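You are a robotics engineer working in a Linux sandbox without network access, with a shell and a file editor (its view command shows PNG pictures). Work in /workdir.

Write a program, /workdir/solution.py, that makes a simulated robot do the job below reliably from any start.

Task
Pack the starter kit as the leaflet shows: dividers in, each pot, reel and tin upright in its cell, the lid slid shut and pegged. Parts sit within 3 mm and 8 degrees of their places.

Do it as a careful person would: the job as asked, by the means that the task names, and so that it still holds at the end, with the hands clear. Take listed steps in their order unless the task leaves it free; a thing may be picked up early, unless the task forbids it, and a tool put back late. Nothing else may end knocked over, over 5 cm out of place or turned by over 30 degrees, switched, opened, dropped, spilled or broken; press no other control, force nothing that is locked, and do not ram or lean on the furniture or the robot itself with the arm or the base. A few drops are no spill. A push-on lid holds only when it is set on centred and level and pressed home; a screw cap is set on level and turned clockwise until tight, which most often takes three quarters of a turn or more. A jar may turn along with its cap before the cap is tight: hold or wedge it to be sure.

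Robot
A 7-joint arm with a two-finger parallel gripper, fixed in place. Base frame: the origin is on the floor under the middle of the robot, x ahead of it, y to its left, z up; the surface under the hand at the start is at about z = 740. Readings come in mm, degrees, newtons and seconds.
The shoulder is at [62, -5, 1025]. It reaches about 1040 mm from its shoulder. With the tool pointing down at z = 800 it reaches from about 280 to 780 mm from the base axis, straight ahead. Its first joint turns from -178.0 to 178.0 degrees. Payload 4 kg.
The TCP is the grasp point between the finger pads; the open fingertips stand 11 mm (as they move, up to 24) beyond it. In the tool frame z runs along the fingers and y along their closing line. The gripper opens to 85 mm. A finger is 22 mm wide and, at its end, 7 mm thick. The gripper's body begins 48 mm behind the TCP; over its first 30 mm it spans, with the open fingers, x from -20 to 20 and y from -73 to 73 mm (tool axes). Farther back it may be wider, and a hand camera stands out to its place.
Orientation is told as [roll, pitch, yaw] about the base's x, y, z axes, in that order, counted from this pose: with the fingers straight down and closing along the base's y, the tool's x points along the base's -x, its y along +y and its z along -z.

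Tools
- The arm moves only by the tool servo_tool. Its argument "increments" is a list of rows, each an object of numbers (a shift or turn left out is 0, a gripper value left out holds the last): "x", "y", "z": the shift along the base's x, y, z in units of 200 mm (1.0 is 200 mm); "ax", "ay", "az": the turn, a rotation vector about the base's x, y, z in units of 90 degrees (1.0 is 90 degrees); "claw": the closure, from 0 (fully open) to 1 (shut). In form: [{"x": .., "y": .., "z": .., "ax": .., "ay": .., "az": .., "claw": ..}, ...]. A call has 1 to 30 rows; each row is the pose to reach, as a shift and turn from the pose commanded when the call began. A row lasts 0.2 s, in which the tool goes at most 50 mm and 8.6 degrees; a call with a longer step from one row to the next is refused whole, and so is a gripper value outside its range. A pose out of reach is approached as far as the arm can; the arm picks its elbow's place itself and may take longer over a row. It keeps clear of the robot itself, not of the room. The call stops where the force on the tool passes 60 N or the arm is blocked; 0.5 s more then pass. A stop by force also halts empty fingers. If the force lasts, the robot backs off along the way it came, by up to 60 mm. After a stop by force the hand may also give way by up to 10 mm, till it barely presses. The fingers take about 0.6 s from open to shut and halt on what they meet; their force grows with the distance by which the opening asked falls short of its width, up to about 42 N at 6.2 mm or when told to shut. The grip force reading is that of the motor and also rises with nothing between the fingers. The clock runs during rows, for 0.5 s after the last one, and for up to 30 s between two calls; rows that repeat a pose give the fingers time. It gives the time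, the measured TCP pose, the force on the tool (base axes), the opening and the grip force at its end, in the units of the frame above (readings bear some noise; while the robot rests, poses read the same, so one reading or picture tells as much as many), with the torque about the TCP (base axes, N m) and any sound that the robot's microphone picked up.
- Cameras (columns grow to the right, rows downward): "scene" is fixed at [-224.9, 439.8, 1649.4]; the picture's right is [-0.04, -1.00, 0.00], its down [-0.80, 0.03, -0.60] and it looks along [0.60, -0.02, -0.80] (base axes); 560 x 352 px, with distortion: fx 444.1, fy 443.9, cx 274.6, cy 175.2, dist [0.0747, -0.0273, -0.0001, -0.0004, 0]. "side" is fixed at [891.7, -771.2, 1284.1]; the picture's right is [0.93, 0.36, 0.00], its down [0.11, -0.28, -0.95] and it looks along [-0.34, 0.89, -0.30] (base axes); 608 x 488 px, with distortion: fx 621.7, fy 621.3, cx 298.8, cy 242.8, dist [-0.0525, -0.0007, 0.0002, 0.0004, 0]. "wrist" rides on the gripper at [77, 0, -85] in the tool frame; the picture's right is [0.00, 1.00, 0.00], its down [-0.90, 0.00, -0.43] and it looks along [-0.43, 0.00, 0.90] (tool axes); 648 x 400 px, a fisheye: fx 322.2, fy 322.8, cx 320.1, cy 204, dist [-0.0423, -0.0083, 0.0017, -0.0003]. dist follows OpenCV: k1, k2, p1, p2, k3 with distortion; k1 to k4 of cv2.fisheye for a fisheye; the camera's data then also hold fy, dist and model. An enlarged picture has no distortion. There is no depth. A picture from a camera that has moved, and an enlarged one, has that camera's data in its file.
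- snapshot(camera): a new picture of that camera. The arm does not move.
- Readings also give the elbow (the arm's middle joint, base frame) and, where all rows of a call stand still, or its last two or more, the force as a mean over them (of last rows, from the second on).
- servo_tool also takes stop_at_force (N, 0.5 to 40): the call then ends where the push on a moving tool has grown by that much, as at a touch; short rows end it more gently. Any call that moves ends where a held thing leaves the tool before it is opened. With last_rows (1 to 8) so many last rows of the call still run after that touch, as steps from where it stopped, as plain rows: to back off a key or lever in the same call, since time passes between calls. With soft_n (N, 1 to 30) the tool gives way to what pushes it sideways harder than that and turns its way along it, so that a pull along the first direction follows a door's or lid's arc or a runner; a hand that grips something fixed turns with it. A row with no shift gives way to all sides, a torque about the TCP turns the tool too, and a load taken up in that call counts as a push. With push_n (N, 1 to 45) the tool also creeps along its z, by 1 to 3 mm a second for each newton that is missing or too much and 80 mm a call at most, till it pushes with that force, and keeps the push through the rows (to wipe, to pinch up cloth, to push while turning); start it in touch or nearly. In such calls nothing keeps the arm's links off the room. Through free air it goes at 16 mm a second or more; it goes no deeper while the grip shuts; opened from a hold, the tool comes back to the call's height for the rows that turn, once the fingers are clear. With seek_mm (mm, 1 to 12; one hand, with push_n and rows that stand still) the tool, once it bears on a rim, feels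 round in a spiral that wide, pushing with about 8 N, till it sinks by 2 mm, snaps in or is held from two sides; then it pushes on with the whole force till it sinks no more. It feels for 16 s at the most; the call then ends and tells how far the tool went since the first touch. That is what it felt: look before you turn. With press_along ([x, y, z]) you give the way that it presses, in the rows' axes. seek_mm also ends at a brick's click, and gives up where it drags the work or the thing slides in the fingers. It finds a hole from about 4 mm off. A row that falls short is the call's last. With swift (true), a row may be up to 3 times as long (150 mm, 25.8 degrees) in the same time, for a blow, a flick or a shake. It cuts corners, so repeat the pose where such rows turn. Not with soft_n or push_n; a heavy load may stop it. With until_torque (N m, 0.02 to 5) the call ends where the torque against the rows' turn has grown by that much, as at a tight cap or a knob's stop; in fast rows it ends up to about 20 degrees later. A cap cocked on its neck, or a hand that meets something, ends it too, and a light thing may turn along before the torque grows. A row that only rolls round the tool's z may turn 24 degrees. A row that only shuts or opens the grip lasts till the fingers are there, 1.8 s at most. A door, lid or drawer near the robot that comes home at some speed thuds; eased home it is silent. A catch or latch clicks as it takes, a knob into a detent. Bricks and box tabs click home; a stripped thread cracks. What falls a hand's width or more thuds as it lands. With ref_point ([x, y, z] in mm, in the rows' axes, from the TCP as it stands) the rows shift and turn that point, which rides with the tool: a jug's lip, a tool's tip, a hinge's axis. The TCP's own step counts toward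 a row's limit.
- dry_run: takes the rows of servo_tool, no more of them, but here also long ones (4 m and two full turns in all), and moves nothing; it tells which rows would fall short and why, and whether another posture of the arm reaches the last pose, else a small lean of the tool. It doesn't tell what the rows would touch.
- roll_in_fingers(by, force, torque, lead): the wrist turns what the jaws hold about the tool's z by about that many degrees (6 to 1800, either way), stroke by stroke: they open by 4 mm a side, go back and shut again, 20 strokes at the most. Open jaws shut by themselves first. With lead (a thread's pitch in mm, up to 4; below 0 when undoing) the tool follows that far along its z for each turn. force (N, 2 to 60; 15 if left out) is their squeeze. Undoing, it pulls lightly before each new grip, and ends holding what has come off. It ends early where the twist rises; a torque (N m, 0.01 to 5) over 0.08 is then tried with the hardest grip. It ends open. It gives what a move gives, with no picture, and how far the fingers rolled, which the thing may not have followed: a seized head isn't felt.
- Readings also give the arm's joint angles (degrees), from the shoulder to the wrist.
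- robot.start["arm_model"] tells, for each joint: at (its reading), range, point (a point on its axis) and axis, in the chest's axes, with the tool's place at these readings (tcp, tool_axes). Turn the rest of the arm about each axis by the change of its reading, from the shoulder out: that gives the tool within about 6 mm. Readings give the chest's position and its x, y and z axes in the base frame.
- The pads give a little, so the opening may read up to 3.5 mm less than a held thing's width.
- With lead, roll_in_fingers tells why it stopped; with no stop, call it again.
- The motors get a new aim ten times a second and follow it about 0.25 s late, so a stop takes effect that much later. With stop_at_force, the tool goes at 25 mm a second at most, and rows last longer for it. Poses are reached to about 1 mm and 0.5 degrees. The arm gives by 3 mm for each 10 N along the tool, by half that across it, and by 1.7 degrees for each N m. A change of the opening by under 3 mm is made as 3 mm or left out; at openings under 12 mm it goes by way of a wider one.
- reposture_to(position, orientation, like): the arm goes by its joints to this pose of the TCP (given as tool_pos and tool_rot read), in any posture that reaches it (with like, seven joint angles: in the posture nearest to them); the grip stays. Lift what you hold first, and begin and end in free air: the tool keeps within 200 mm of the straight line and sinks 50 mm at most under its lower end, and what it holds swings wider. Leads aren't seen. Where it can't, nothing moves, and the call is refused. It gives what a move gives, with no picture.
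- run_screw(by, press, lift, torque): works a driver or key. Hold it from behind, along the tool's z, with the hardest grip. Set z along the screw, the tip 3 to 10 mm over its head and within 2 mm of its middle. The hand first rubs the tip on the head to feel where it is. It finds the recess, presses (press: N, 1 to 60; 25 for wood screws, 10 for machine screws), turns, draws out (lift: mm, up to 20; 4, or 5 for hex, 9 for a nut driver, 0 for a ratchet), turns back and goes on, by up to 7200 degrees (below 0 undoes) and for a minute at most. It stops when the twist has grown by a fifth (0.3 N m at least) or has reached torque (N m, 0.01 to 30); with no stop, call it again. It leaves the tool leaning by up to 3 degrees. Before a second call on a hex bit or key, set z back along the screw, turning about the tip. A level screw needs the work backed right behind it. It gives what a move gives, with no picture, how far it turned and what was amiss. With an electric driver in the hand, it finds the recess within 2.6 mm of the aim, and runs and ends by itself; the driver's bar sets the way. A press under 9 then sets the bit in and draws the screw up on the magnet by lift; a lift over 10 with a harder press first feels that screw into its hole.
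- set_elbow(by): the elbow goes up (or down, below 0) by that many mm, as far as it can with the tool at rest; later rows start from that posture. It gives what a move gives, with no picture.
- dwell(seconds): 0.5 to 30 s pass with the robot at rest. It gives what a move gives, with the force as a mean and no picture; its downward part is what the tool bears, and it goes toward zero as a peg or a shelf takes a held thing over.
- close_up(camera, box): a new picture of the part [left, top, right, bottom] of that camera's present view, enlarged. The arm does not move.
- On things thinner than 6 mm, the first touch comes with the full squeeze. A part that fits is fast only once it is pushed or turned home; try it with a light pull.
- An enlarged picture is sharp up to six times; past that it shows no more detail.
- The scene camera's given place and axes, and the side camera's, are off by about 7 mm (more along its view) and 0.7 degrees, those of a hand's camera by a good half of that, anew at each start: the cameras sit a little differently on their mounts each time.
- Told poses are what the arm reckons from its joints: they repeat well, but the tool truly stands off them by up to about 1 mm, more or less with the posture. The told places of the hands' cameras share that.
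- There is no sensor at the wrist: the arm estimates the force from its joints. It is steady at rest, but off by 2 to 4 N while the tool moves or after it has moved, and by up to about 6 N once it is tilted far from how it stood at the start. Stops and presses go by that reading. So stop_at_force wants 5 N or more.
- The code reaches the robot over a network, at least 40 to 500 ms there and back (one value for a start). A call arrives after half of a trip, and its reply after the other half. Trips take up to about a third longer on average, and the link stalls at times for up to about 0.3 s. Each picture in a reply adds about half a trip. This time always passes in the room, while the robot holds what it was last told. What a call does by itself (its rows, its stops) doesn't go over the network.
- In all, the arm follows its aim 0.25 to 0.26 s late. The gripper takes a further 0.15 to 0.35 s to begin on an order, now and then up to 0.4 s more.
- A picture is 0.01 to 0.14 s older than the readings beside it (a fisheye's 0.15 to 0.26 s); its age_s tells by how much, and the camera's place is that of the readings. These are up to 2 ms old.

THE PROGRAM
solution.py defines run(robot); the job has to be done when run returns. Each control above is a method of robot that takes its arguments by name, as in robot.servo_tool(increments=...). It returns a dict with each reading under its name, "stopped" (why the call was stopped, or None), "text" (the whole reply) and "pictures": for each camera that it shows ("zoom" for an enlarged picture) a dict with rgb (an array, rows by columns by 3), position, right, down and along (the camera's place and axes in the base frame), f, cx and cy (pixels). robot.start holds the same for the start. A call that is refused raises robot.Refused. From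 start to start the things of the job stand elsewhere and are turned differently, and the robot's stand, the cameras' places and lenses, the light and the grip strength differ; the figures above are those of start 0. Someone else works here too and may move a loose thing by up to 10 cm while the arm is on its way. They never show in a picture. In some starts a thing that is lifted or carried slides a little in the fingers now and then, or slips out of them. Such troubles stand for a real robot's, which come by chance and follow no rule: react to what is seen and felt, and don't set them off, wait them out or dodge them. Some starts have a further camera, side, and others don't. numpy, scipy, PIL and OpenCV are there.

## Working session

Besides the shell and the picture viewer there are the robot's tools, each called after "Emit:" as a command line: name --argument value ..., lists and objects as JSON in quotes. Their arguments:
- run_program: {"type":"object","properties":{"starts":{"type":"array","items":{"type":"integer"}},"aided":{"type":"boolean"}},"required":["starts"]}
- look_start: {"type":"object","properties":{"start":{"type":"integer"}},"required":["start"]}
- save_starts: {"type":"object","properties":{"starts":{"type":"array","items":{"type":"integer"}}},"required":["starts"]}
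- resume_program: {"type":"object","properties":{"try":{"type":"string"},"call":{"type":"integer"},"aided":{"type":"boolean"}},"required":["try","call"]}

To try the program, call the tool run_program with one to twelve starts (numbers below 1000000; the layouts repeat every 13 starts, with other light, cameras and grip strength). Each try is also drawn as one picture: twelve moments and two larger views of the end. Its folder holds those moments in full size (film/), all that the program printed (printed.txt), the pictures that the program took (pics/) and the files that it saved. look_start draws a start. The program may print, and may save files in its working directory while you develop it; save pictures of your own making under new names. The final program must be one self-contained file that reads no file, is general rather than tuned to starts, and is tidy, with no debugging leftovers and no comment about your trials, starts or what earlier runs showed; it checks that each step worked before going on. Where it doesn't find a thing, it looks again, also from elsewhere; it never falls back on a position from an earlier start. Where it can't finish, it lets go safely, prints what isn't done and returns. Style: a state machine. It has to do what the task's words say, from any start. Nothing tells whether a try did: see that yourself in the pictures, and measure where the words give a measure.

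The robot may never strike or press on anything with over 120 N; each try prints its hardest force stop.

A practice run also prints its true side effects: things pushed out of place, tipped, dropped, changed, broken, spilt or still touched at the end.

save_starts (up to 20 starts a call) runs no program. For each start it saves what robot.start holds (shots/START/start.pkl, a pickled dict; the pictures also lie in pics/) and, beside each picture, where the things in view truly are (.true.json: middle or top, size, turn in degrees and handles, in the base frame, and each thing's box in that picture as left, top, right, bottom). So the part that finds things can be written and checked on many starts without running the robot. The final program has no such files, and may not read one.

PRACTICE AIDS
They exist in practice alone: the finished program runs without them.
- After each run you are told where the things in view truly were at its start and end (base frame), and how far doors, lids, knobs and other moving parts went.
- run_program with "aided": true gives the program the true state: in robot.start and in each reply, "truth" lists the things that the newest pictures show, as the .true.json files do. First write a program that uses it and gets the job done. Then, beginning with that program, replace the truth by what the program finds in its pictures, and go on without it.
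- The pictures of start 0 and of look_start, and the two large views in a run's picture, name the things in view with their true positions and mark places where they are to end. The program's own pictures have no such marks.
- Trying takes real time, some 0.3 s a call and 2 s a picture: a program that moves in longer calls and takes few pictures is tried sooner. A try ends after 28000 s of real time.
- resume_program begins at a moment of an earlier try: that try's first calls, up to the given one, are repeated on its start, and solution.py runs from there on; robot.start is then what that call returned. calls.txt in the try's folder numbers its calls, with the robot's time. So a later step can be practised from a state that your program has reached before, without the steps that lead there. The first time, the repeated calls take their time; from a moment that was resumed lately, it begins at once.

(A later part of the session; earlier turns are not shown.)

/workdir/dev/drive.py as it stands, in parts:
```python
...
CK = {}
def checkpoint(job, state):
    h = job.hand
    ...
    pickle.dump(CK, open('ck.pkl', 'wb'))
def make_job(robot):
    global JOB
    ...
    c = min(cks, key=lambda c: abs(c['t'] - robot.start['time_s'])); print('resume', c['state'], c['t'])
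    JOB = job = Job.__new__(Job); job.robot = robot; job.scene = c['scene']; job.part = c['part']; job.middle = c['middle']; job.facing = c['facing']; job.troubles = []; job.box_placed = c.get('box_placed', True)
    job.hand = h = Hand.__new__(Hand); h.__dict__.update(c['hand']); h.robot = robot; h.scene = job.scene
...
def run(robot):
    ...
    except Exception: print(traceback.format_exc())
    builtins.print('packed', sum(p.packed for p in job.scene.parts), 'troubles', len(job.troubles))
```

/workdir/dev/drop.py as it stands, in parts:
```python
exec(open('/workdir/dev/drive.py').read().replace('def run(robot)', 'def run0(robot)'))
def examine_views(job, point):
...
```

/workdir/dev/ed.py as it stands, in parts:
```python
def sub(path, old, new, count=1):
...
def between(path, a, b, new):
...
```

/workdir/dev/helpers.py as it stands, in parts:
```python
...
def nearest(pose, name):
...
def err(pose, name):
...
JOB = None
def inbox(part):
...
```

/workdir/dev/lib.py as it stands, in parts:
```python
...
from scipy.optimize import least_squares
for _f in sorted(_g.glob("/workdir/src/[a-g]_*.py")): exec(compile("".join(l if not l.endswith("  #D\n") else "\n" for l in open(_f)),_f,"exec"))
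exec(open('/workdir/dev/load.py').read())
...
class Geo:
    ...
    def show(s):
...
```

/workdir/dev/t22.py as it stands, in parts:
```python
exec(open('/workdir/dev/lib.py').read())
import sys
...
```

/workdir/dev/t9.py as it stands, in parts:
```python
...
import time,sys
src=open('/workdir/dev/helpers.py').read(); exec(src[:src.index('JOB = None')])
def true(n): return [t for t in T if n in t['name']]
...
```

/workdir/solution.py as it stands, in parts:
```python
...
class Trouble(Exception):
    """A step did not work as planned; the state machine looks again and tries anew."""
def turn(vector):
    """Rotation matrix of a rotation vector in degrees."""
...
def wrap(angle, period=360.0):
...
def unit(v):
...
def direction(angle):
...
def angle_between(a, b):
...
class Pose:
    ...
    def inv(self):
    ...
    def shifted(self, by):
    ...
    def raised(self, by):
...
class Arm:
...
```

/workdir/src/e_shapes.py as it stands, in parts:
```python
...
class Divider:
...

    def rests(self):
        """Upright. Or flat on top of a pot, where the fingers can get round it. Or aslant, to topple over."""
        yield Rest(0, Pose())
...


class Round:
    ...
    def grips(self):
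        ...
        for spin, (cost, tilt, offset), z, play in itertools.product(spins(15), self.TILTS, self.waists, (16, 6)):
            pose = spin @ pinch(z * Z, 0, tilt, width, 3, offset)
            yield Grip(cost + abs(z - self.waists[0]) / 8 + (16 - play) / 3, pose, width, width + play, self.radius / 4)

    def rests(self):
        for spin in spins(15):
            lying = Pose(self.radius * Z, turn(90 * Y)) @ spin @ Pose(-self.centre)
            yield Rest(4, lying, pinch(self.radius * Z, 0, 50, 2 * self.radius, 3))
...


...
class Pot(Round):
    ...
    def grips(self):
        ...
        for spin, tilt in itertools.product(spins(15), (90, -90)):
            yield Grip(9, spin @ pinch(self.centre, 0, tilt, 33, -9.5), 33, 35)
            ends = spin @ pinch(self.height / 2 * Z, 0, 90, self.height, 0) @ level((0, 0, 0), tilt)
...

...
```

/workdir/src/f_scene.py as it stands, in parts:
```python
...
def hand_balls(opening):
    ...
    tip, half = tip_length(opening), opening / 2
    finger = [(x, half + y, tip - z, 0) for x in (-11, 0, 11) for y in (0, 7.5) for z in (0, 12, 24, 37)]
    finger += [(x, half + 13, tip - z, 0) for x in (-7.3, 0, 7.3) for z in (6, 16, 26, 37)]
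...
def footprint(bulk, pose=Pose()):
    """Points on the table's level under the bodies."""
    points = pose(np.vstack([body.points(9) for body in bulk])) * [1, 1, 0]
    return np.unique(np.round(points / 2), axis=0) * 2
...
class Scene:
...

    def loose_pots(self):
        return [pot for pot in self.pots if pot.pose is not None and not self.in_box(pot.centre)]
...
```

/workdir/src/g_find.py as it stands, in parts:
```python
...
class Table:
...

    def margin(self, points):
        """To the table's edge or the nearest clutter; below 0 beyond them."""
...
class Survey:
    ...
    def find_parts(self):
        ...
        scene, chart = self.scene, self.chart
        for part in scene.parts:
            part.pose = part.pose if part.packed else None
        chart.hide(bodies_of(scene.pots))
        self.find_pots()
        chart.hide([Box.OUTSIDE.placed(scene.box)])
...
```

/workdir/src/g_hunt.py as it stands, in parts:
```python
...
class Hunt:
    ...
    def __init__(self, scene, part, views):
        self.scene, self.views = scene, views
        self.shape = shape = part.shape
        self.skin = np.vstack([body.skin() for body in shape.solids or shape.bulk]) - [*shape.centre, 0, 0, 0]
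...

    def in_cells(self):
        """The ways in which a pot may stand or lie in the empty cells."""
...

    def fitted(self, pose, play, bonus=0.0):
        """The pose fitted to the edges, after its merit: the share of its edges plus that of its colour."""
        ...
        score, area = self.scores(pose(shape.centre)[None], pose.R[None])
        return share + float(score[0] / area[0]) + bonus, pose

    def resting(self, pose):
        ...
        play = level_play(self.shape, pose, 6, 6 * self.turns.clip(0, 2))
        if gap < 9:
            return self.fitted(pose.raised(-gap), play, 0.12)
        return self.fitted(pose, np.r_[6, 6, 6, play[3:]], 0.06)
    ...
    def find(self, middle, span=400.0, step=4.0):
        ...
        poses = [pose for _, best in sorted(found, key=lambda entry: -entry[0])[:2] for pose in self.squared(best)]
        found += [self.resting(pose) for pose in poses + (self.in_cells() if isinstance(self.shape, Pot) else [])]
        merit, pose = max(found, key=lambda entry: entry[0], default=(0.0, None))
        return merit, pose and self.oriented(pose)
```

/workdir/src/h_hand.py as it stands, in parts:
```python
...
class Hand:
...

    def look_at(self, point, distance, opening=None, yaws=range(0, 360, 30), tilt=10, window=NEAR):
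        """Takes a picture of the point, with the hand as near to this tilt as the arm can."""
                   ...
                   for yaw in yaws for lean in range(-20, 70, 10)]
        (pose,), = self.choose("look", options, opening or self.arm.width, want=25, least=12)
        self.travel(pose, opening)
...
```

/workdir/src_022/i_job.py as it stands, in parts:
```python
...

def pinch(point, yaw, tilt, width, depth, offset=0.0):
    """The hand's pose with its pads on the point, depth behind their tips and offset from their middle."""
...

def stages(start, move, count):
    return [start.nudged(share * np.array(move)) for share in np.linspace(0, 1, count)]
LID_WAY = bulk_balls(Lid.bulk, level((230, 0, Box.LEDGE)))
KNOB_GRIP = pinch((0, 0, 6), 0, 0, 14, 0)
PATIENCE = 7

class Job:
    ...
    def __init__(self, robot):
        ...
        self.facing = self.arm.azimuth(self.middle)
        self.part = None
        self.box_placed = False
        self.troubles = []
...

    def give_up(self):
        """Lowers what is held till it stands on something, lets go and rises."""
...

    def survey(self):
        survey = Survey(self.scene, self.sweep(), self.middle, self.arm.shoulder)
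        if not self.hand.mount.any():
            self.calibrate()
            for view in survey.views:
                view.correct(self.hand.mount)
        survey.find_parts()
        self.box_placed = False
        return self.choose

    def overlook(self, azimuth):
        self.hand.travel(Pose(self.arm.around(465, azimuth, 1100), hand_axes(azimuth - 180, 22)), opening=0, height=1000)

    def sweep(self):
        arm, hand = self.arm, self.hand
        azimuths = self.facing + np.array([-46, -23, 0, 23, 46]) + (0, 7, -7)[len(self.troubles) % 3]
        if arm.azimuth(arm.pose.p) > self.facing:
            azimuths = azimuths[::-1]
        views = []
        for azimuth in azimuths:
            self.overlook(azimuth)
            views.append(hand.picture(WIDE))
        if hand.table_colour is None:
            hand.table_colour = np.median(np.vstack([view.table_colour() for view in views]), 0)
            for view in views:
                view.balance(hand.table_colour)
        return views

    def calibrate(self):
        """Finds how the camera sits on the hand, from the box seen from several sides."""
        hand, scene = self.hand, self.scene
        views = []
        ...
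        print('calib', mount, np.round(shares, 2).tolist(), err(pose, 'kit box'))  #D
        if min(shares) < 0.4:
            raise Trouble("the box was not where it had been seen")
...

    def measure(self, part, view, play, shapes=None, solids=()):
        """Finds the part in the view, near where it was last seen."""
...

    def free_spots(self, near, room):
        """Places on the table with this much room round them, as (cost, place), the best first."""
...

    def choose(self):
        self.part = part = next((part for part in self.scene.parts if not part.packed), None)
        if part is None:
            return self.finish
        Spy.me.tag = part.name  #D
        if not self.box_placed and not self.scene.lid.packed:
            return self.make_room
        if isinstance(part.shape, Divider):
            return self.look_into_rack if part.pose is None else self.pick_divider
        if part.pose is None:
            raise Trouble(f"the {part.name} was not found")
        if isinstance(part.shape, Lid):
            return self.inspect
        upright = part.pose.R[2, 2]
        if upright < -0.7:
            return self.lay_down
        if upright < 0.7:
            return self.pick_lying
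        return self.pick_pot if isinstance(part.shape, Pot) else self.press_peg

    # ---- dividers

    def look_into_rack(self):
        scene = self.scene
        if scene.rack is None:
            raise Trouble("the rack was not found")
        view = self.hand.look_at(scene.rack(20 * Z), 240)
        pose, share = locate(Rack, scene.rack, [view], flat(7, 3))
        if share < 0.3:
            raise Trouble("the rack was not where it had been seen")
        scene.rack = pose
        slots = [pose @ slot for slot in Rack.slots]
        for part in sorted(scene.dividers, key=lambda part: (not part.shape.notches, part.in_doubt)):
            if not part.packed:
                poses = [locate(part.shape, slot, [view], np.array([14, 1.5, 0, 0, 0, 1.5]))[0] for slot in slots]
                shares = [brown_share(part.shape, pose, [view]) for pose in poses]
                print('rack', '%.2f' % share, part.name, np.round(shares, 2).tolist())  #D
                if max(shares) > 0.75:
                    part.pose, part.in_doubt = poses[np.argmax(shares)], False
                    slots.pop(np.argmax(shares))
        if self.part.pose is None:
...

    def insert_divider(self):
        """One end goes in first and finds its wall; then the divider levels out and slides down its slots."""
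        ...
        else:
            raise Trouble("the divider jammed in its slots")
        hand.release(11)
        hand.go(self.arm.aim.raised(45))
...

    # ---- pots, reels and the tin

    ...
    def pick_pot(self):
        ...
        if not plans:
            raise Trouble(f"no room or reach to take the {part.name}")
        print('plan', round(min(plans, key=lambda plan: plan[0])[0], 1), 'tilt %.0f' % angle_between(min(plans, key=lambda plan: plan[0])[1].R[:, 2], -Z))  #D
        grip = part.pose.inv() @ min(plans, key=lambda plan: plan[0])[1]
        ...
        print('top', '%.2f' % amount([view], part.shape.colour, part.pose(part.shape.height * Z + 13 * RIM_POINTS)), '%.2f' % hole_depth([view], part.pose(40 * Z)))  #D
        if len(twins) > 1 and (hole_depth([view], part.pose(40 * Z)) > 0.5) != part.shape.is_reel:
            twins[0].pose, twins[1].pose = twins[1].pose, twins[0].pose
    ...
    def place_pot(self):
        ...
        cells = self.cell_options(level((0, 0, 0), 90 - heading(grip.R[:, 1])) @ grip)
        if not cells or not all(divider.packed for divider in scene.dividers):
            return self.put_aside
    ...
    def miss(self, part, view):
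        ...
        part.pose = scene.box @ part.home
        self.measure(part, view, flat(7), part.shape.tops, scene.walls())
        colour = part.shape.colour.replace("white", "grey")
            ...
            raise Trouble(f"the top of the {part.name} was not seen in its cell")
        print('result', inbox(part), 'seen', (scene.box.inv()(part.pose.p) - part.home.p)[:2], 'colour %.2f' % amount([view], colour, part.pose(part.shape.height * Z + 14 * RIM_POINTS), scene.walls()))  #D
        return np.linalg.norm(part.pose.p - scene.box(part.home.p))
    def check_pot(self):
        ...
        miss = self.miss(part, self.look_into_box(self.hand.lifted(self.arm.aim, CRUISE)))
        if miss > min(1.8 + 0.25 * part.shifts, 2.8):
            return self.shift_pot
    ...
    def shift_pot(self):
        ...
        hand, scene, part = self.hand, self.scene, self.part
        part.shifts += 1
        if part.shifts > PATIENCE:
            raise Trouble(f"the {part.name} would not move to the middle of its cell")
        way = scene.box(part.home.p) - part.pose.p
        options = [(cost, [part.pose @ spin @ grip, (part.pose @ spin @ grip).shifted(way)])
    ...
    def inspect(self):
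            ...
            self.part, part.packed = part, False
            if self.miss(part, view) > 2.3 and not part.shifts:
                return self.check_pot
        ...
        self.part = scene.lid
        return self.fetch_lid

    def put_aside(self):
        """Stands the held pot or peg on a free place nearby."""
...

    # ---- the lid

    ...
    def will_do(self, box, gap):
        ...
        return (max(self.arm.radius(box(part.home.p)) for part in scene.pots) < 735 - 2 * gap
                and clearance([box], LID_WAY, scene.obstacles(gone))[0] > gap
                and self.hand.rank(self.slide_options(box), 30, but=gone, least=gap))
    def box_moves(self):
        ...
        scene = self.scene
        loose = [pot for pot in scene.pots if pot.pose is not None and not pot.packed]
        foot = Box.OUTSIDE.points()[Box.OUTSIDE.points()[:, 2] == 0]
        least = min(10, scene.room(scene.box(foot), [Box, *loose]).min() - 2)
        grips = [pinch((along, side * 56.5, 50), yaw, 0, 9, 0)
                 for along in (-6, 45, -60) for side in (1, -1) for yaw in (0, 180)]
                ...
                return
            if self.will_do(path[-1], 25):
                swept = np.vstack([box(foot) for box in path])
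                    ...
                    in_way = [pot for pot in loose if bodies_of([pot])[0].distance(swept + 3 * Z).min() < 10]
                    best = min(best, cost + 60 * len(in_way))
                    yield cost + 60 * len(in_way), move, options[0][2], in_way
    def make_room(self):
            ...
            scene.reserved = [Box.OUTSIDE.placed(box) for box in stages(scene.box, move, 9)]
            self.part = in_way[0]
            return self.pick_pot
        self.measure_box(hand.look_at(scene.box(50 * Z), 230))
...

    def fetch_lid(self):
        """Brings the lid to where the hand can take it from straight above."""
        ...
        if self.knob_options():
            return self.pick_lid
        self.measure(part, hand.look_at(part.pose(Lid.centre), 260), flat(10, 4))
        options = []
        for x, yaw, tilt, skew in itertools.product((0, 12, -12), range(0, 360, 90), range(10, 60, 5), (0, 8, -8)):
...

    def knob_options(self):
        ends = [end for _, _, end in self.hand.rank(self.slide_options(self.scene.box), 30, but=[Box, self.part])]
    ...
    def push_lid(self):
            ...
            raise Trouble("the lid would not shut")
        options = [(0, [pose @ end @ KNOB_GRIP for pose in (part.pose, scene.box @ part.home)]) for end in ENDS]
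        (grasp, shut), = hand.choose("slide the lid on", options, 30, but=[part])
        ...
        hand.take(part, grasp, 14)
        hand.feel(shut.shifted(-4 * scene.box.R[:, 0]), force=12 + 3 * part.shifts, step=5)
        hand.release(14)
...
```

```bash
cd /workdir && cat > /tmp/e2.py <<'E'
exec(open('/workdir/dev/ed.py').read())
sub('e_shapes.py','''            pose = spin @ pinch(z * Z, 0, tilt, width, 3, offset)
            yield Grip(cost + abs(z - self.waists[0]) / 8 + (16 - play) / 3, pose, width, width + play, self.radius / 4)
''','''            yield Grip(cost + abs(z - self.waists[0]) / 8 + (16 - play) / 3, pinch(z * Z, 0, tilt, width, 3, offset),
                       width, width + play, self.radius / 4, spin)
''')
sub('e_shapes.py','''        for spin in spins(15):
            lying = Pose(self.radius * Z, turn(90 * Y)) @ spin @''','''        for end in ENDS:
            lying = Pose(self.radius * Z, turn(90 * Y)) @ end @''')
between('e_shapes.py','            yield Grip(9, spin','\n    def rests','''            ends = pinch(self.height / 2 * Z, 0, 90, self.height, 0) @ level((0, 0, 0), tilt)
            yield Grip(6, ends, self.height, self.height + 7, 12, spin)
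            for cost, opening in ((10, 42), (13, 35)):
                yield Grip(cost, pinch(self.centre, 0, tilt, 33, -9.5), 33, opening, 2.5, spin)
''')
sub('f_scene.py','for z in (0, 12, 24, 37)]','for z in (12, 24, 37)]\n    finger += [(x, half + y, tip, 0) for x in np.linspace(-11, 11, 7) for y in (0, 3.75, 7.5)]')
sub('f_scene.py','body.points(9)','body.points(10)')
between('h_hand.py','    def look_at(','        (pose,), = self.choose("look"','''    def look_at(self, point, distance, opening=None, tilt=10, yaw=None, window=NEAR):
        """Takes a picture of the point, with the hand as near to this tilt and yaw as the arm can."""
        sight = CAMERA(distance * unit(np.array([0, -0.17, 1])))
        options = [(abs(lean - tilt) / 5 + (0 if yaw is None else abs(wrap(turned - yaw)) / 20),
                    [Pose(point - hand_axes(turned, lean) @ sight, hand_axes(turned, lean))])
                   for turned in range(0, 360, 20) for lean in range(-20, 70, 10)]
''')
between('g_hunt.py','    def in_cells(','    def fitted','''    def in_box(self):
        """The ways in which the part may sit in the box."""
        if isinstance(self.shape, Lid):
            return [self.scene.box @ level((x, 0, Box.LEDGE)) for x in range(0, 220, 12)]
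        if not isinstance(self.shape, Pot):
            return [self.scene.box @ self.home]
        cells = [self.scene.box @ pot.home for pot in self.scene.pots if not pot.packed]
        return [cell @ level(Pot.centre, yaw) @ Pose(R=turn(tip * Y)) @ Pose(-Pot.centre)
                for cell in cells for yaw, tip in ((0, 0), (0, 90), (90, 90))]

''')
sub('g_hunt.py','poses + (self.in_cells() if isinstance(self.shape, Pot) else [])]','poses + self.in_box()]')
sub('g_hunt.py','''        merit, pose = max(found, key=lambda entry: entry[0], default=(0.0, None))
        return merit, pose and self.oriented(pose)''','''        merit, pose = max(found, key=lambda entry: entry[0])
        return merit, self.oriented(pose)''')
sub('g_hunt.py','self.scene, self.views = scene, views\n','self.scene, self.views, self.home = scene, views, part.home\n')
sub('g_hunt.py','        if gap < 9:\n','        if -9 < gap < 9:\n')
sub('g_hunt.py','float(score[0] / area[0])','float(score[0] / area[0])')

J='i_job.py'
between(J,'def pinch(','def stages','')
sub(J,'KNOB_GRIP = pinch((0, 0, 6), 0, 0, 14, 0)\nPATIENCE = 7','PATIENCE = 9')
s=open('/workdir/src/'+J).read().replace('KNOB_GRIP','Lid.KNOB'); open('/workdir/src/'+J,'w').write(s)
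between(J,'        self.part = None\n','    def give_up','''        self.part = self.views = None
        self.surveyed = self.rack_seen = self.box_placed = False
        self.visits = collections.Counter()

    def run(self, state):
        while state is not None:
            print('==', state.__name__, self.part and self.part.name); checkpoint(self, state)  #D
            self.visits[state, self.part] += 1
            if self.visits[state, self.part] > PATIENCE and state != self.choose:
                state = self.give_up
            try:
                state = state()
            except (Trouble, self.robot.Refused) as trouble:
                print(f"Trouble: {trouble}.")
                state = self.recover

    # ---- beginning, trouble and end

    def begin(self):
        self.arm.unwind()
        self.hand.travel(self.hand.high_over(self.arm.azimuth(self.arm.pose.p)), opening=0, height=1000)
        return self.survey

    def recover(self):
        """Gets the hand empty and clear; then everything is looked at anew."""
        self.surveyed = False
        self.hand.withdraw()
        if self.part is not None and self.visits[self.recover, self.part] > 1:
            self.part.doubt()
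        return self.survey if self.hand.held is None else self.put_aside

''')
between(J,'    def survey(self):','    def calibrate','''    def survey(self):
        scene = self.scene
        self.views = self.sweep()
        survey = Survey(scene, self.views, self.middle, self.arm.shoulder)
        if not self.hand.mount.any():
            before = scene.box
            self.calibrate()
            if np.linalg.norm(scene.box.p - before.p) > 12:
                return self.survey
            for view in self.views:
                view.correct(self.hand.mount)
        survey.find_parts()
        self.surveyed, self.rack_seen, self.box_placed = True, False, False
        return self.choose

    def sweep(self):
        """Wide views of the whole table, from other places each time."""
        arm, hand = self.arm, self.hand
        side = 1 if arm.azimuth(arm.pose.p) < self.facing else -1
        facing = self.facing + (-7, 0, 7)[self.visits[self.survey, self.part] % 3]
        views = []
        for aside, tilt in ((-46, 22), (-23, 22), (-14, 2), (0, 22), (14, 2), (23, 22), (46, 22)):
            hand.travel(hand.high_over(facing + side * aside, tilt), opening=0, height=1000)
            views.append(hand.picture(WIDE))
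        if hand.table_colour is None:
            hand.table_colour = np.median(np.vstack([view.table_colour() for view in views]), 0)
            for view in views:
                view.balance(hand.table_colour)
        return views

''')
sub(J,'if min(shares) < 0.4:','if min(shares) < 0.2 or np.mean(shares) < 0.5:')
between(J,'    def measure(self','    def free_spots','''    def measure(self, part, view, play, shapes=None, solids=(), least=0.38):
        """Finds the part in the view, near where it was last seen. Returns the share of its edges that show."""
        pose, share = max((locate(shape, part.pose, [view], play, solids) for shape in shapes or [part.shape]),
                          key=lambda found: found[1])
        print('measure', part.name, '%.2f' % share, (part.pose.inv() @ pose).p, err(pose, part.name))  #D
        if share < least:
            raise Trouble(f"the {part.name} was not where it had been seen")
        part.pose = pose
        return share

''')
between(J,'    def choose(self):','    def insert_divider','''    def choose(self):
        """Parts that may have fallen come first, then those astray in the box, then the leaflet's order."""
        scene = self.scene
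        waiting = [part for part in scene.parts if not part.packed]
        if not waiting:
            return self.finish
        if not self.surveyed:
            return self.survey
        self.part = part = min(waiting, key=lambda part: (not part.in_doubt, not (part.pose and scene.in_box(part.centre))))
        Spy.me.tag = part.name  #D
        if not self.rack_seen and waiting[0] in scene.dividers:
            return self.look_into_rack
        if part.in_doubt or part.pose is None:
            return self.examine
        if not self.box_placed and not scene.lid.packed:
            return self.make_room
        return self.next_step()

    def next_step(self):
        """What to do with the part, by where and how it lies."""
        scene, part, shape = self.scene, self.part, self.part.shape
        if part.pose.R[2, 2] < 0.99:
            return self.lift
        seat = (scene.box @ part.home).inv() @ part.pose
        x, y, z = np.abs(seat.p)
        grounded = abs(part.pose.p[2] - scene.ground(part.centre)) < 4
        if isinstance(shape, Divider):
            if x < 6 and y < 4 and z < 25 and abs(seat.R[0, 0]) > 0.995:
                return self.seat_divider
            return self.lift if scene.in_box(part.centre) else self.pick_divider
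        if isinstance(shape, Pot) and grounded:
            return self.check_pot if max(x, y) < 9 and scene.divided() else self.pick_pot
        if isinstance(shape, Lid):
            if x < 215 and y < 3 and z < 3 and seat.R[0, 0] > 0.995:
                return self.check_lid
            return self.inspect if grounded and self.knob_options() else self.lift
        return self.press_peg if isinstance(shape, Peg) and max(x, y) < 4 else self.lift

    # ---- parts that lie the wrong way, or in the wrong place

    def whereabouts(self, hints):
        yield from (hint for hint in hints if hint is not None)
        for pose in Hunt(self.scene, self.part, self.views).guesses(self.middle, 1200, 8)[::2]:
            yield pose(self.part.shape.centre)

    def examine(self):
        """Looks from four sides wherever the part may be, to find out where and how it lies."""
        hand, scene, part = self.hand, self.scene, self.part
        hints, searched = [part.lost_at, part.pose and part.centre], []
        for place in self.whereabouts(hints):
            place = np.r_[place[:2], TABLE + 20]
            if any(np.linalg.norm(place - other) < 70 for other in searched):
                continue
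            searched.append(place)
            facing = self.arm.azimuth(place) - 180
            Spy.me.tag = 'examine ' + part.name  #D
            views = [hand.look_at(place, 250, 0, tilt, facing + turned, WIDE)
                     for turned, tilt in ((0, 30), (-110, 0), (0, -10), (110, 0))]
            box, share = locate(Box, scene.box, views, flat(4, 2))
            if share > 0.45 and np.linalg.norm(box.p - place) < 170:
                scene.move_box(box)
            Spy.me.tag = part.name; checkpoint(self, self.examine, place)  #D
            merit, pose = Hunt(scene, part, views).find(place)
            print('examined', place, 'merit %.2f' % merit, posed(part, pose))  #D
            if merit > 0.75:
                part.pose, part.lost_at = pose, None
                part.in_doubt = np.linalg.norm((part.centre - place)[:2]) > 110
                return self.choose
        raise Trouble(f"the {part.name} was not found")

    def grasps(self, pose):
        """The ways to take the part if it lies at this pose, as (cost, hand poses, grip), the best first."""
        scene, part = self.scene, self.part
        centre = pose(part.shape.centre)
        floor = scene.ground(centre) + 0.5
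        if part in scene.pots and scene.in_box(centre) and scene.divided():
            floor += Divider.HEIGHT
        options = collections.defaultdict(list)
        for grip in part.shape.grips():
            planned = pose @ grip.gives @ grip.pose
            if slant(planned) < np.inf:
                grasp = tips_above(planned, grip.width, floor)
                rise = grasp.p[2] - planned.p[2]
                if rise <= grip.rise:
                    options[grip.opening].append((grip.cost + slant(grasp) + rise / 4, [grasp @ Pose(-30 * Z), grasp], grip))
        ranked = [option for opening, group in options.items()
                  for option in self.hand.rank(group, opening, but=[part], least=0.3)]
        return sorted(ranked, key=lambda option: option[0])

    def lift(self):
        """Takes the part however it lies, to put it down in a better way."""
        hand, part, shape = self.hand, self.part, self.part.shape
        play = level_play(shape, part.pose, 12, 20 if isinstance(shape, Round) else 4)
        in_the_open = play is not None and not self.scene.in_box(part.centre)
        shapes = [shape.over_wood()] if isinstance(shape, Divider) else None
        if in_the_open:
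            self.measure(part, hand.look_at(part.centre, shape.distance), play, shapes)
        options = self.grasps(part.pose)
        if not options:
            return self.nudge
        cost, (hover, grasp), grip = options[0]
        print('lift %.1f' % cost, 'lean %.0f' % angle_between(grasp.R[:, 2], -Z), grip.width, grip.opening, grip.pose.p, grip.pose.R[:, 2].round(1).tolist())  #D
        hand.travel(hover, opening=grip.opening)
        pose = part.pose
        if in_the_open:
            self.measure(part, hand.picture(), play / 4, shapes, least=0.2)
        part.pose = pose @ grip.gives
        hand.take(part, grasp, grip.width)
        hand.go(hand.lifted(self.arm.aim, self.arm.aim.p[2] + 20), step=8)
        from_above = hand.grip.R[2, 2] < -0.5
        part.in_doubt = from_above and isinstance(shape, Pot)
        return self.insert_peg if from_above and isinstance(shape, Peg) else self.put_aside

    def put_aside(self):
        """Sets the held part down on a free place nearby, as near to the right way up as the grip allows."""
        hand, scene, part, shape = self.hand, self.scene, self.part, self.part.shape
        near, width = part.centre * [1, 1, 0] + TABLE * Z, self.arm.width
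        options = []
        for rest in shape.rests():
            cost = rest.cost + slant(hand.holding_at(rest.pose))
            if cost == np.inf:
                continue
            foot = footprint(shape.bulk, rest.pose)
            under = [pot for pot in scene.loose_pots() if pot.pose.R[2, 2] > 0.99] * (lowest(shape, rest.pose) > 20)
            spots = ([(np.linalg.norm(pot.pose.p - near) / 100, pot.pose.p) for pot in under] if lowest(shape, rest.pose) > 20
                     else self.free_spots(near, np.abs(foot[:, :2]).max(0).min() + 15)[:80])
            places = [(cost + more, Pose(spot) @ spin) for more, spot in spots for spin in spins(20)]
            gaps = scene.room(np.array([place(foot) for _, place in places]).reshape(-1, len(foot), 3), [part, *under])
            for (total, place), gap in zip(places, gaps.min(1)):
                if gap > 10:
                    pose = tips_above(hand.holding_at(place @ rest.pose).raised(-0.5), width, TABLE + 1)
                    options.append((total + max(0, 30 - gap) / 5, [pose, place @ rest.then if rest.then else pose], place @ rest.pose))
        (pose, _), rest = hand.choose(f"put the {part.name} down", options, width + 16, want=12)
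        print('aside', rest.p, rest.R[2].round(1).tolist(), 'lean %.0f' % angle_between(pose.R[:, 2], -Z))  #D
        hand.set_down(pose, 12)
        part.pose, part.lost_at = rest, None
        part.in_doubt |= level_play(shape, rest, 0, 0) is None
        return self.choose

    def nudge(self):
        """Drags the part with the fingertips to where they can get round it."""
        hand, scene, part, shape = self.hand, self.scene, self.part, self.part.shape
        balls, bodies = bulk_balls(shape.bulk), scene.obstacles([part])
        least = min(0, clearance([part.pose], balls, bodies)[0]) - 1
        heights = part.centre + np.outer(np.arange(110), Z)
        top = heights[np.argmax(np.min([body.distance(heights) for body in bodies_of([part])], 0) > 0)]
        for length, angle in itertools.product((4, 8, 12, 20, 30), range(0, 360, 45)):
            shift = length * direction(scene.box.yaw + angle)
            moved = part.pose.shifted(shift)
            if clearance([moved], balls, bodies)[0] > least and self.grasps(moved):
                drag = shift * (2.2 if isinstance(shape, Round) else 1.3)
                tips = [pinch(top, scene.box.yaw + yaw, tilt, 0, 0) for yaw in range(0, 360, 30) for tilt in (0, 20)]
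                options = hand.rank([(slant(tip), [tip, tip.shifted(drag)]) for tip in tips], 0, but=[part], least=0.3)
                if options:
                    break
        else:
            raise Trouble(f"no room or reach to take the {part.name}")
        tip = options[0][1][0]
        print('nudge', shift, top)  #D
        hand.travel(tip.raised(15), opening=0)
        hand.feel(tip.raised(-6), force=6, step=2)
        hand.go(self.arm.aim.raised(-1.5), self.arm.aim.raised(-1.5).shifted(drag), step=3)
        hand.go(self.arm.aim.raised(30), step=8)
        part.doubt()
        return self.choose

    # ---- dividers

    def look_into_rack(self):
        scene = self.scene
        self.rack_seen = True
        if scene.rack is None:
            return self.choose
        view = self.hand.look_at(scene.rack(20 * Z), 240)
        pose, share = locate(Rack, scene.rack, [view], flat(7, 3))
        if share < 0.3:
            raise Trouble("the rack was not where it had been seen")
        scene.rack = pose
        slots = [pose @ slot for slot in Rack.slots]
        for part in sorted(scene.dividers, key=lambda part: (not part.shape.notches, part.in_doubt)):
            if not part.packed:
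                poses = [locate(part.shape, slot, [view], np.array([14, 1.5, 0, 0, 0, 1.5]))[0] for slot in slots]
                shares = [brown_share(part.shape, pose, [view]) for pose in poses]
                print('rack', '%.2f' % share, part.name, np.round(shares, 2).tolist())  #D
                if max(shares) > 0.75:
                    part.pose, part.in_doubt = poses[np.argmax(shares)], False
                    slots.pop(np.argmax(shares))
        return self.choose

    def pick_divider(self):
        hand, part = self.hand, self.part
        grip = pinch((0 if part.shape.notches else 15, 0, 9.5), 180, 0, 4, 0)
        options = [(0, [(part.pose @ end @ grip).raised(45), part.pose @ end @ grip], end) for end in ENDS]
        options = hand.rank(options, 18, but=[part])
        if not options:
            return self.lift
        _, (hover, _), end = options[0]
        hand.travel(hover, opening=18)
        self.measure(part, hand.picture(), flat(7, 3))
        part.pose = part.pose @ end
        hand.go((part.pose @ grip).raised(28))
        hand.take(part, part.pose @ grip, 4)
        hand.go(self.arm.aim.raised(20), step=8)
        return self.insert_divider

''')
between(J,'''        else:
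            raise Trouble("the divider jammed''','    # ---- pots, reels','''        if height > 25:
            raise Trouble("the divider did not enter its slots")
        hand.release(11)
        hand.go(self.arm.aim.raised(45))
        return self.seat_divider

    def seat_divider(self):
        """Feels whether the divider's upper edge is at its height; if not, presses its ends down in turn."""
        hand, part = self.hand, self.part
        part.pose = self.scene.box @ part.home

        def press(x, force):
            options = [(0, [part.pose @ pinch((x, 0, Divider.HEIGHT), yaw, 0, 0, 0)]) for yaw in (0, 180)]
            (pose,), = hand.choose("press the divider home", options, 0, but=self.scene.dividers)
            return hand.press(pose, force, 30)

        for force in (14, 20, 28, None):
            height = press(27, 8)
            if abs(height) < 2.5:
                part.packed, part.in_doubt = True, False
                print('result', inbox(part))  #D
                return self.choose
            if height < 0 or force is None:
                raise Trouble("the divider is not in its slots")
            for side in (-1, 1):
                press(side * (part.shape.length / 2 - 20), force)

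''')
sub(J,'''            raise Trouble(f"no room or reach to take the {part.name}")
        print('plan\'''','''            return self.lift
        print('plan\'''')
sub(J,'(hole_depth([view], part.pose(40 * Z)) > 0.5)','(hole_depth([view], part.pose(40 * Z)) > 0.5)')
sub(J,'        if not cells or not all(divider.packed for divider in scene.dividers):','        if not cells or not scene.divided():')
sub('f_scene.py','    def loose_pots(','    def divided(self):\n        return all(divider.packed for divider in self.dividers)\n\n    def loose_pots(')
between(J,'        self.measure(part, view, flat(7), part.shape.tops, scene.walls())',"        print('result', inbox(part), 'seen', (scene",'''        share = self.measure(part, view, flat(7), part.shape.tops, scene.walls(), least=0.45)
        colour = part.shape.colour.replace("white", "grey")
        top = part.pose(part.shape.height * Z + 14 * RIM_POINTS)
        if share < 0.7 and amount([view], colour, top, scene.walls()) < 0.3:
            raise Trouble(f"the top of the {part.name} was not seen in its cell")
''')
sub(J,'min(1.8 + 0.25 * part.shifts, 2.8)','min(1.8 + 0.25 * self.visits[self.shift_pot, part], 2.8)')
between(J,'        part.shifts += 1\n','        way = scene.box','')
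sub(J,'and not part.shifts:','and not self.visits[self.shift_pot, part]:')
between(J,'        return self.fetch_lid\n\n    def put_aside','    # ---- the lid','        return self.pick_lid\n\n')
between(J,'        foot = Box.OUTSIDE.points()','        grips = [pinch((along','''        foot = footprint([Box.OUTSIDE])

        def gaps(boxes):
            points = np.vstack([box(foot) for box in boxes])
            return np.array([scene.table.margin(points).min(), scene.gap(points, [Box, *loose]).min()])

        least = np.minimum(10, gaps([scene.box]) - 2)
''')
between(J,'            if self.will_do(path[-1], 25):','                    best = min(best','''            if self.will_do(path[-1], 25) and (gaps(path[-1:]) > 8).all() and (gaps(path) > least).all():
                options = [(abs(grip.p[0]) / 30, [box @ grip for box in path], grip) for grip in grips]
                options = self.hand.rank(options, 24, but=[Box], least=8)
                if options:
                    in_way = [pot for pot in loose if min(Box.OUTSIDE.placed(box).distance(pot.centre) for box in path) < 32]
''')
sub(J,'''                and clearance([box], LID_WAY''','''                and scene.table.holds(box([(x, y, 0) for x in (-100, 100) for y in (-40, 40)]))
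                and clearance([box], LID_WAY''')
sub('g_find.py','    def margin(self','    def holds(self, points):\n        return self.inside[self.cells(points)].all()\n\n    def margin(self')
sub(J,'loose = [pot for pot in scene.pots if pot.pose is not None and not pot.packed]','loose = scene.loose_pots()')
sub(J,'''            self.part = in_way[0]
            return self.pick_pot''','''            self.part = in_way[0]
            return self.next_step()''')
between(J,'    def fetch_lid','    def knob_options','')
sub(J,'            return self.fetch_lid\n','            return self.lift\n')
between(J,'        part.shifts += 1\n','        options = [(0, [pose @ end','')
sub(J,'force=12 + 3 * part.shifts','force=12 + 3 * self.visits[self.push_lid, part]')
sub('g_find.py','''        for part in scene.parts:
            part.pose = part.pose if part.packed else None
''','''        for part in scene.parts:
            if not part.packed:
                part.lost_at, part.pose = part.centre if part.pose else part.lost_at, None
''')
# dev
between('dev/drive.py','def checkpoint','def make_job','''def checkpoint(job, state, place=None):
    h = job.hand
    CK[Spy.me.n + 0.5 * (place is not None)] = pickle.dumps(dict(t=Spy.me.state['time_s'], state=state.__name__, place=place, flags=(job.surveyed, job.rack_seen, job.box_placed), middle=job.middle, facing=job.facing, shoulder=job.arm.shoulder, scene=job.scene, part=job.part, aim=job.arm.aim,
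                                     hand={k: v for k, v in h.__dict__.items() if k not in ('robot', 'scene', 'arm')}))
    pickle.dump(CK, open('ck.pkl', 'wb'))
''')
sub('dev/drive.py',"job.troubles = []; job.box_placed = c.get('box_placed', True)","job.visits = collections.Counter(); job.views = []; job.surveyed, job.rack_seen, job.box_placed = c['flags']")
sub('dev/drive.py',"len(job.troubles)","sum(n for (s, _), n in job.visits.items() if s == job.recover)")
open('/workdir/dev/helpers.py','a').write('''def posed(part, pose):
    c = pose(part.shape.centre if not isinstance(part.shape, Lid) else 12 * Z) if not isinstance(part.shape, Peg) else pose(16 * Z); t = nearest(Pose(c), part.name)
    return 'at %s tilt %.0f %s' % (c, angle_between(pose.R[:, 2], Z), 'box' * JOB.scene.in_box(c)) + ('' if t is None else ' | err %s true tilt %s' % (c - t['centre'], t['tilt']))
''')
sub('dev/lib.py','M[:5]','M[:7 if int(r.split("/")[-1][:3])>22 else 5]')
E
python /tmp/e2.py && ./build.sh drive && python -m pyflakes solution.py 2>/dev/null | head; grep -n "shifts\|troubles\|overlook\|taken_at" src/*.py | grep -v "def shifts\|s.shifts\|shifts = \|in shifts\|(shifts)\|shifts, best"
```

```text
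2441 solution.py
src/i_job.py:586:        """Turns and shifts the box by its wall, if it could not be packed and shut as it stands."""
```

Emit:
run_program --starts '[78,85,87,88,89,77]' --aided true

```text
start 78: the program ran to its end; ended at 88 s after 37 calls; force stops 0; side effects: kb pot purple is still touched; picture: runs/023_start78/film.png
truly, at the start (base frame, mm): kit box middle [493.0, 476.0, 771.0], turned 50.0 degrees; long divider middle [594.0, 287.0, 759.0], turned -54.0 degrees; short divider middle [507.0, 223.0, 759.0], turned -54.0 degrees; short divider middle [536.0, 244.0, 759.0], turned -54.0 degrees; short divider middle [565.0, 265.0, 759.0], turned -54.0 degrees; red bead pot middle [437.0, 582.0, 760.0], turned -34.0 degrees; yellow bead pot middle [194.0, 477.0, 760.0], turned -61.0 degrees; green bead pot middle [260.0, 786.0, 760.0], turned -126.0 degrees; purple bead pot middle [348.0, 519.0, 760.0], turned 90.0 degrees; pink bead pot middle [209.0, 629.0, 760.0], turned -156.0 degrees; white thread reel middle [279.0, 449.0, 760.0], turned 38.0 degrees; blue thread reel middle [311.0, 610.0, 760.0], turned -22.0 degrees; clasp tin middle [254.0, 692.0, 759.0], turned -173.0 degrees; sliding lid middle [745.0, 323.0, 752.0], turned -46.0 degrees; locking peg middle [308.0, 411.0, 756.0], turned -111.0 degrees; peg block middle [410.0, 325.0, 751.0], turned -45.0 degrees
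truly, at the end (base frame, mm): kit box middle [493.0, 476.0, 771.0], turned 50.0 degrees; long divider middle [594.0, 287.0, 759.0], turned -54.0 degrees; short divider middle [507.0, 223.0, 759.0], turned -54.0 degrees; short divider middle [536.0, 244.0, 759.0], turned -54.0 degrees; short divider middle [565.0, 265.0, 759.0], turned -54.0 degrees; red bead pot middle [437.0, 582.0, 760.0], turned -34.0 degrees; yellow bead pot middle [194.0, 477.0, 760.0], turned -61.0 degrees; green bead pot middle [260.0, 786.0, 760.0], turned -126.0 degrees; purple bead pot middle [348.0, 518.0, 760.0], turned 90.0 degrees; pink bead pot middle [209.0, 629.0, 760.0], turned -156.0 degrees; white thread reel middle [279.0, 449.0, 760.0], turned 38.0 degrees; blue thread reel middle [311.0, 610.0, 760.0], turned -22.0 degrees; clasp tin middle [254.0, 692.0, 759.0], turned -173.0 degrees; sliding lid middle [745.0, 323.0, 752.0], turned -46.0 degrees; locking peg middle [308.0, 411.0, 756.0], turned -111.0 degrees; peg block middle [410.0, 325.0, 751.0], turned -45.0 degrees
packed 0 troubles 0

start 85: the program ran to its end; ended at 535 s after 226 calls; force stops 0; side effects: kb lid is still touched; picture: runs/023_start85/film.png
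truly, at the start (base frame, mm): kit box middle [416.0, 370.0, 771.0], turned -45.0 degrees; long divider middle [632.0, 110.0, 759.0], turned -47.0 degrees; short divider middle [553.0, 37.0, 759.0], turned -47.0 degrees; short divider middle [579.0, 61.0, 759.0], turned -47.0 degrees; short divider middle [605.0, 86.0, 759.0], turned -47.0 degrees; red bead pot middle [284.0, 310.0, 760.0], turned 7.0 degrees; yellow bead pot middle [117.0, 648.0, 760.0], turned 10.0 degrees; green bead pot middle [160.0, 592.0, 760.0], turned -143.0 degrees; purple bead pot middle [266.0, 747.0, 760.0], turned -42.0 degrees; pink bead pot middle [327.0, 527.0, 760.0], turned -132.0 degrees; white thread reel middle [256.0, 493.0, 760.0], turned -98.0 degrees; blue thread reel middle [437.0, 518.0, 760.0], turned -11.0 degrees; clasp tin middle [207.0, 383.0, 759.0], turned -115.0 degrees; sliding lid middle [854.0, 237.0, 752.0], turned 98.0 degrees; locking peg middle [502.0, 175.0, 756.0], turned 75.0 degrees
truly, at the end (base frame, mm): kit box middle [417.0, 372.0, 771.0], turned -45.0 degrees; long divider middle [412.0, 377.0, 762.0], turned -45.0 degrees; short divider middle [450.0, 339.0, 762.0], turned 45.0 degrees; short divider middle [412.0, 376.0, 762.0], turned 45.0 degrees; short divider middle [374.0, 415.0, 762.0], turned -135.0 degrees; red bead pot middle [374.0, 452.0, 768.0], turned -129.0 degrees; yellow bead pot middle [413.0, 415.0, 768.0], turned -28.0 degrees; green bead pot middle [451.0, 377.0, 768.0], turned -152.0 degrees; purple bead pot middle [489.0, 339.0, 768.0], turned -117.0 degrees; pink bead pot middle [336.0, 415.0, 768.0], turned 136.0 degrees; white thread reel middle [374.0, 377.0, 768.0], turned -118.0 degrees; blue thread reel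 middle [413.0, 339.0, 768.0], turned -47.0 degrees; clasp tin middle [450.0, 300.0, 767.0], turned 36.0 degrees; sliding lid middle [854.0, 237.0, 771.0], turned 98.0 degrees; locking peg middle [502.0, 175.0, 756.0], turned 75.0 degrees; spring comb middle [951.0, -46.0, 750.0], turned -45.0 degrees
packed 12 troubles 0

start 87: the program ran to its end; ended at 544 s after 255 calls; force stops 0; side effects: kb lid is still touched; picture: runs/023_start87/film.png
truly, at the start (base frame, mm): kit box middle [419.0, 424.0, 771.0], turned 43.0 degrees; long divider middle [744.0, 128.0, 759.0], turned -51.0 degrees; short divider middle [659.0, 60.0, 759.0], turned -51.0 degrees; short divider middle [687.0, 83.0, 759.0], turned -51.0 degrees; short divider middle [715.0, 105.0, 759.0], turned -51.0 degrees; red bead pot middle [305.0, 472.0, 760.0], turned 108.0 degrees; yellow bead pot middle [353.0, 640.0, 760.0], turned 83.0 degrees; green bead pot middle [224.0, 500.0, 760.0], turned -19.0 degrees; purple bead pot middle [329.0, 568.0, 760.0], turned 175.0 degrees; pink bead pot middle [222.0, 586.0, 760.0], turned 48.0 degrees; white thread reel middle [258.0, 692.0, 760.0], turned 52.0 degrees; blue thread reel middle [495.0, 587.0, 760.0], turned -157.0 degrees; clasp tin middle [443.0, 658.0, 759.0], turned -167.0 degrees; sliding lid middle [756.0, 282.0, 752.0], turned -40.0 degrees; locking peg middle [571.0, 219.0, 756.0], turned -65.0 degrees
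truly, at the end (base frame, mm): kit box middle [449.0, 409.0, 771.0], turned 104.0 degrees; long divider middle [450.0, 403.0, 762.0], turned -76.0 degrees; short divider middle [450.0, 402.0, 762.0], turned 14.0 degrees; short divider middle [437.0, 455.0, 762.0], turned 14.0 degrees; short divider middle [463.0, 350.0, 762.0], turned 14.0 degrees; red bead pot middle [444.0, 318.0, 768.0], turned 168.0 degrees; yellow bead pot middle [431.0, 369.0, 768.0], turned 71.0 degrees; green bead pot middle [417.0, 422.0, 768.0], turned -17.0 degrees; purple bead pot middle [405.0, 474.0, 768.0], turned 114.0 degrees; pink bead pot middle [495.0, 331.0, 768.0], turned -164.0 degrees; white thread reel middle [483.0, 382.0, 768.0], turned 27.0 degrees; blue thread reel middle [471.0, 435.0, 768.0], turned 132.0 degrees; clasp tin middle [456.0, 487.0, 767.0], turned -166.0 degrees; sliding lid middle [755.0, 282.0, 772.0], turned -40.0 degrees; locking peg middle [571.0, 219.0, 756.0], turned -65.0 degrees; divider rack middle [700.0, 93.0, 746.0], turned -51.0 degrees
packed 12 troubles 1

start 88: the program ran to its end; ended at 487 s after 240 calls; force stops 0; side effects: kb lid is still touched; picture: runs/023_start88/film.png
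truly, at the start (base frame, mm): kit box middle [616.0, 183.0, 771.0], turned 113.0 degrees; long divider middle [728.0, -95.0, 759.0], turned -47.0 degrees; short divider middle [650.0, -169.0, 759.0], turned -47.0 degrees; short divider middle [676.0, -145.0, 759.0], turned -47.0 degrees; short divider middle [702.0, -120.0, 759.0], turned -47.0 degrees; red bead pot middle [420.0, 87.0, 760.0], turned -164.0 degrees; yellow bead pot middle [277.0, 359.0, 760.0], turned -117.0 degrees; green bead pot middle [388.0, 351.0, 760.0], turned -148.0 degrees; purple bead pot middle [473.0, 353.0, 760.0], turned 45.0 degrees; pink bead pot middle [360.0, 289.0, 760.0], turned -68.0 degrees; white thread reel middle [295.0, 231.0, 760.0], turned 101.0 degrees; blue thread reel middle [600.0, 547.0, 760.0], turned -28.0 degrees; clasp tin middle [546.0, 477.0, 759.0], turned 62.0 degrees; sliding lid middle [827.0, -40.0, 752.0], turned -40.0 degrees; locking peg middle [605.0, -24.0, 756.0], turned -147.0 degrees; peg block middle [516.0, 7.0, 751.0], turned -45.0 degrees
truly, at the end (base frame, mm): kit box middle [618.0, 181.0, 771.0], turned 112.0 degrees; long divider middle [620.0, 175.0, 762.0], turned -67.0 degrees; short divider middle [600.0, 225.0, 762.0], turned 23.0 degrees; short divider middle [620.0, 175.0, 762.0], turned 22.0 degrees; short divider middle [641.0, 125.0, 762.0], turned 23.0 degrees; red bead pot middle [627.0, 89.0, 768.0], turned -140.0 degrees; yellow bead pot middle [606.0, 140.0, 768.0], turned -100.0 degrees; green bead pot middle [586.0, 189.0, 768.0], turned -157.0 degrees; purple bead pot middle [565.0, 237.0, 768.0], turned -22.0 degrees; pink bead pot middle [676.0, 111.0, 768.0], turned 2.0 degrees; white thread reel middle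 [656.0, 161.0, 768.0], turned 74.0 degrees; blue thread reel middle [636.0, 211.0, 768.0], turned -26.0 degrees; clasp tin middle [614.0, 260.0, 767.0], turned 23.0 degrees; sliding lid middle [827.0, -39.0, 773.0], turned -40.0 degrees; locking peg middle [605.0, -24.0, 756.0], turned -147.0 degrees; divider rack middle [689.0, -132.0, 746.0], turned -47.0 degrees
packed 12 troubles 1

start 89: the program ran to its end; ended at 457 s after 226 calls; force stops 0; side effects: kb lid is still touched; picture: runs/023_start89/film.png
truly, at the start (base frame, mm): kit box middle [495.0, 374.0, 771.0], turned -52.0 degrees; long divider middle [654.0, 140.0, 759.0], turned -40.0 degrees; short divider middle [584.0, 58.0, 759.0], turned -40.0 degrees; short divider middle [607.0, 85.0, 759.0], turned -40.0 degrees; short divider middle [630.0, 113.0, 759.0], turned -40.0 degrees; red bead pot middle [357.0, 296.0, 760.0], turned -118.0 degrees; yellow bead pot middle [236.0, 438.0, 760.0], turned -54.0 degrees; green bead pot middle [212.0, 505.0, 760.0], turned -115.0 degrees; purple bead pot middle [300.0, 382.0, 760.0], turned -63.0 degrees; pink bead pot middle [189.0, 617.0, 760.0], turned -56.0 degrees; white thread reel middle [397.0, 555.0, 760.0], turned -125.0 degrees; blue thread reel middle [485.0, 548.0, 760.0], turned -136.0 degrees; clasp tin middle [285.0, 611.0, 759.0], turned -77.0 degrees; sliding lid middle [846.0, 208.0, 752.0], turned -112.0 degrees; locking peg middle [330.0, 520.0, 756.0], turned 139.0 degrees
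truly, at the end (base frame, mm): kit box middle [497.0, 375.0, 771.0], turned -53.0 degrees; long divider middle [493.0, 381.0, 762.0], turned -53.0 degrees; short divider middle [526.0, 338.0, 762.0], turned 37.0 degrees; short divider middle [493.0, 380.0, 762.0], turned 37.0 degrees; short divider middle [460.0, 423.0, 762.0], turned -143.0 degrees; red bead pot middle [466.0, 462.0, 768.0], turned 145.0 degrees; yellow bead pot middle [498.0, 419.0, 768.0], turned -56.0 degrees; green bead pot middle [531.0, 375.0, 768.0], turned -120.0 degrees; purple bead pot middle [564.0, 332.0, 768.0], turned 51.0 degrees; pink bead pot middle [424.0, 429.0, 768.0], turned -108.0 degrees; white thread reel middle [456.0, 386.0, 768.0], turned 172.0 degrees; blue thread reel middle [488.0, 343.0, 768.0], turned 180.0 degrees; clasp tin middle [521.0, 300.0, 767.0], turned -101.0 degrees; sliding lid middle [846.0, 208.0, 772.0], turned -113.0 degrees; locking peg middle [330.0, 520.0, 756.0], turned 139.0 degrees; divider rack middle [618.0, 99.0, 746.0], turned -40.0 degrees
packed 12 troubles 0

start 77: the program ran to its end; ended at 501 s after 225 calls; force stops 0; side effects: kb lid is still touched; picture: runs/023_start77/film.png
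truly, at the start (base frame, mm): kit box middle [538.0, 285.0, 771.0], turned -40.0 degrees; long divider middle [729.0, 52.0, 759.0], turned -25.0 degrees; short divider middle [683.0, -46.0, 759.0], turned -25.0 degrees; short divider middle [698.0, -13.0, 759.0], turned -25.0 degrees; short divider middle [714.0, 20.0, 759.0], turned -25.0 degrees; red bead pot middle [314.0, 398.0, 760.0], turned 126.0 degrees; yellow bead pot middle [470.0, 586.0, 760.0], turned -48.0 degrees; green bead pot middle [315.0, 503.0, 760.0], turned 169.0 degrees; purple bead pot middle [414.0, 540.0, 760.0], turned -106.0 degrees; pink bead pot middle [480.0, 665.0, 760.0], turned 71.0 degrees; white thread reel middle [549.0, 512.0, 760.0], turned -75.0 degrees; blue thread reel middle [374.0, 451.0, 760.0], turned -78.0 degrees; clasp tin middle [307.0, 301.0, 759.0], turned 126.0 degrees; sliding lid middle [954.0, 156.0, 752.0], turned 149.0 degrees; locking peg middle [571.0, 451.0, 756.0], turned 141.0 degrees; peg block middle [516.0, 148.0, 751.0], turned -45.0 degrees
truly, at the end (base frame, mm): kit box middle [539.0, 286.0, 771.0], turned -40.0 degrees; long divider middle [534.0, 290.0, 762.0], turned -40.0 degrees; short divider middle [576.0, 256.0, 762.0], turned 50.0 degrees; short divider middle [534.0, 290.0, 762.0], turned 50.0 degrees; short divider middle [493.0, 325.0, 762.0], turned 50.0 degrees; red bead pot middle [489.0, 362.0, 768.0], turned 117.0 degrees; yellow bead pot middle [530.0, 327.0, 768.0], turned -78.0 degrees; green bead pot middle [572.0, 294.0, 768.0], turned 19.0 degrees; purple bead pot middle [614.0, 260.0, 768.0], turned -175.0 degrees; pink bead pot middle [454.0, 322.0, 768.0], turned 167.0 degrees; white thread reel middle [496.0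, 287.0, 768.0], turned -95.0 degrees; blue thread reel middle [538.0, 253.0, 768.0], turned -123.0 degrees; clasp tin middle [579.0, 218.0, 767.0], turned -62.0 degrees; sliding lid middle [955.0, 155.0, 772.0], turned 157.0 degrees; locking peg middle [571.0, 451.0, 756.0], turned 141.0 degrees; divider rack middle [706.0, 2.0, 746.0], turned -25.0 degrees
packed 12 troubles 0
```

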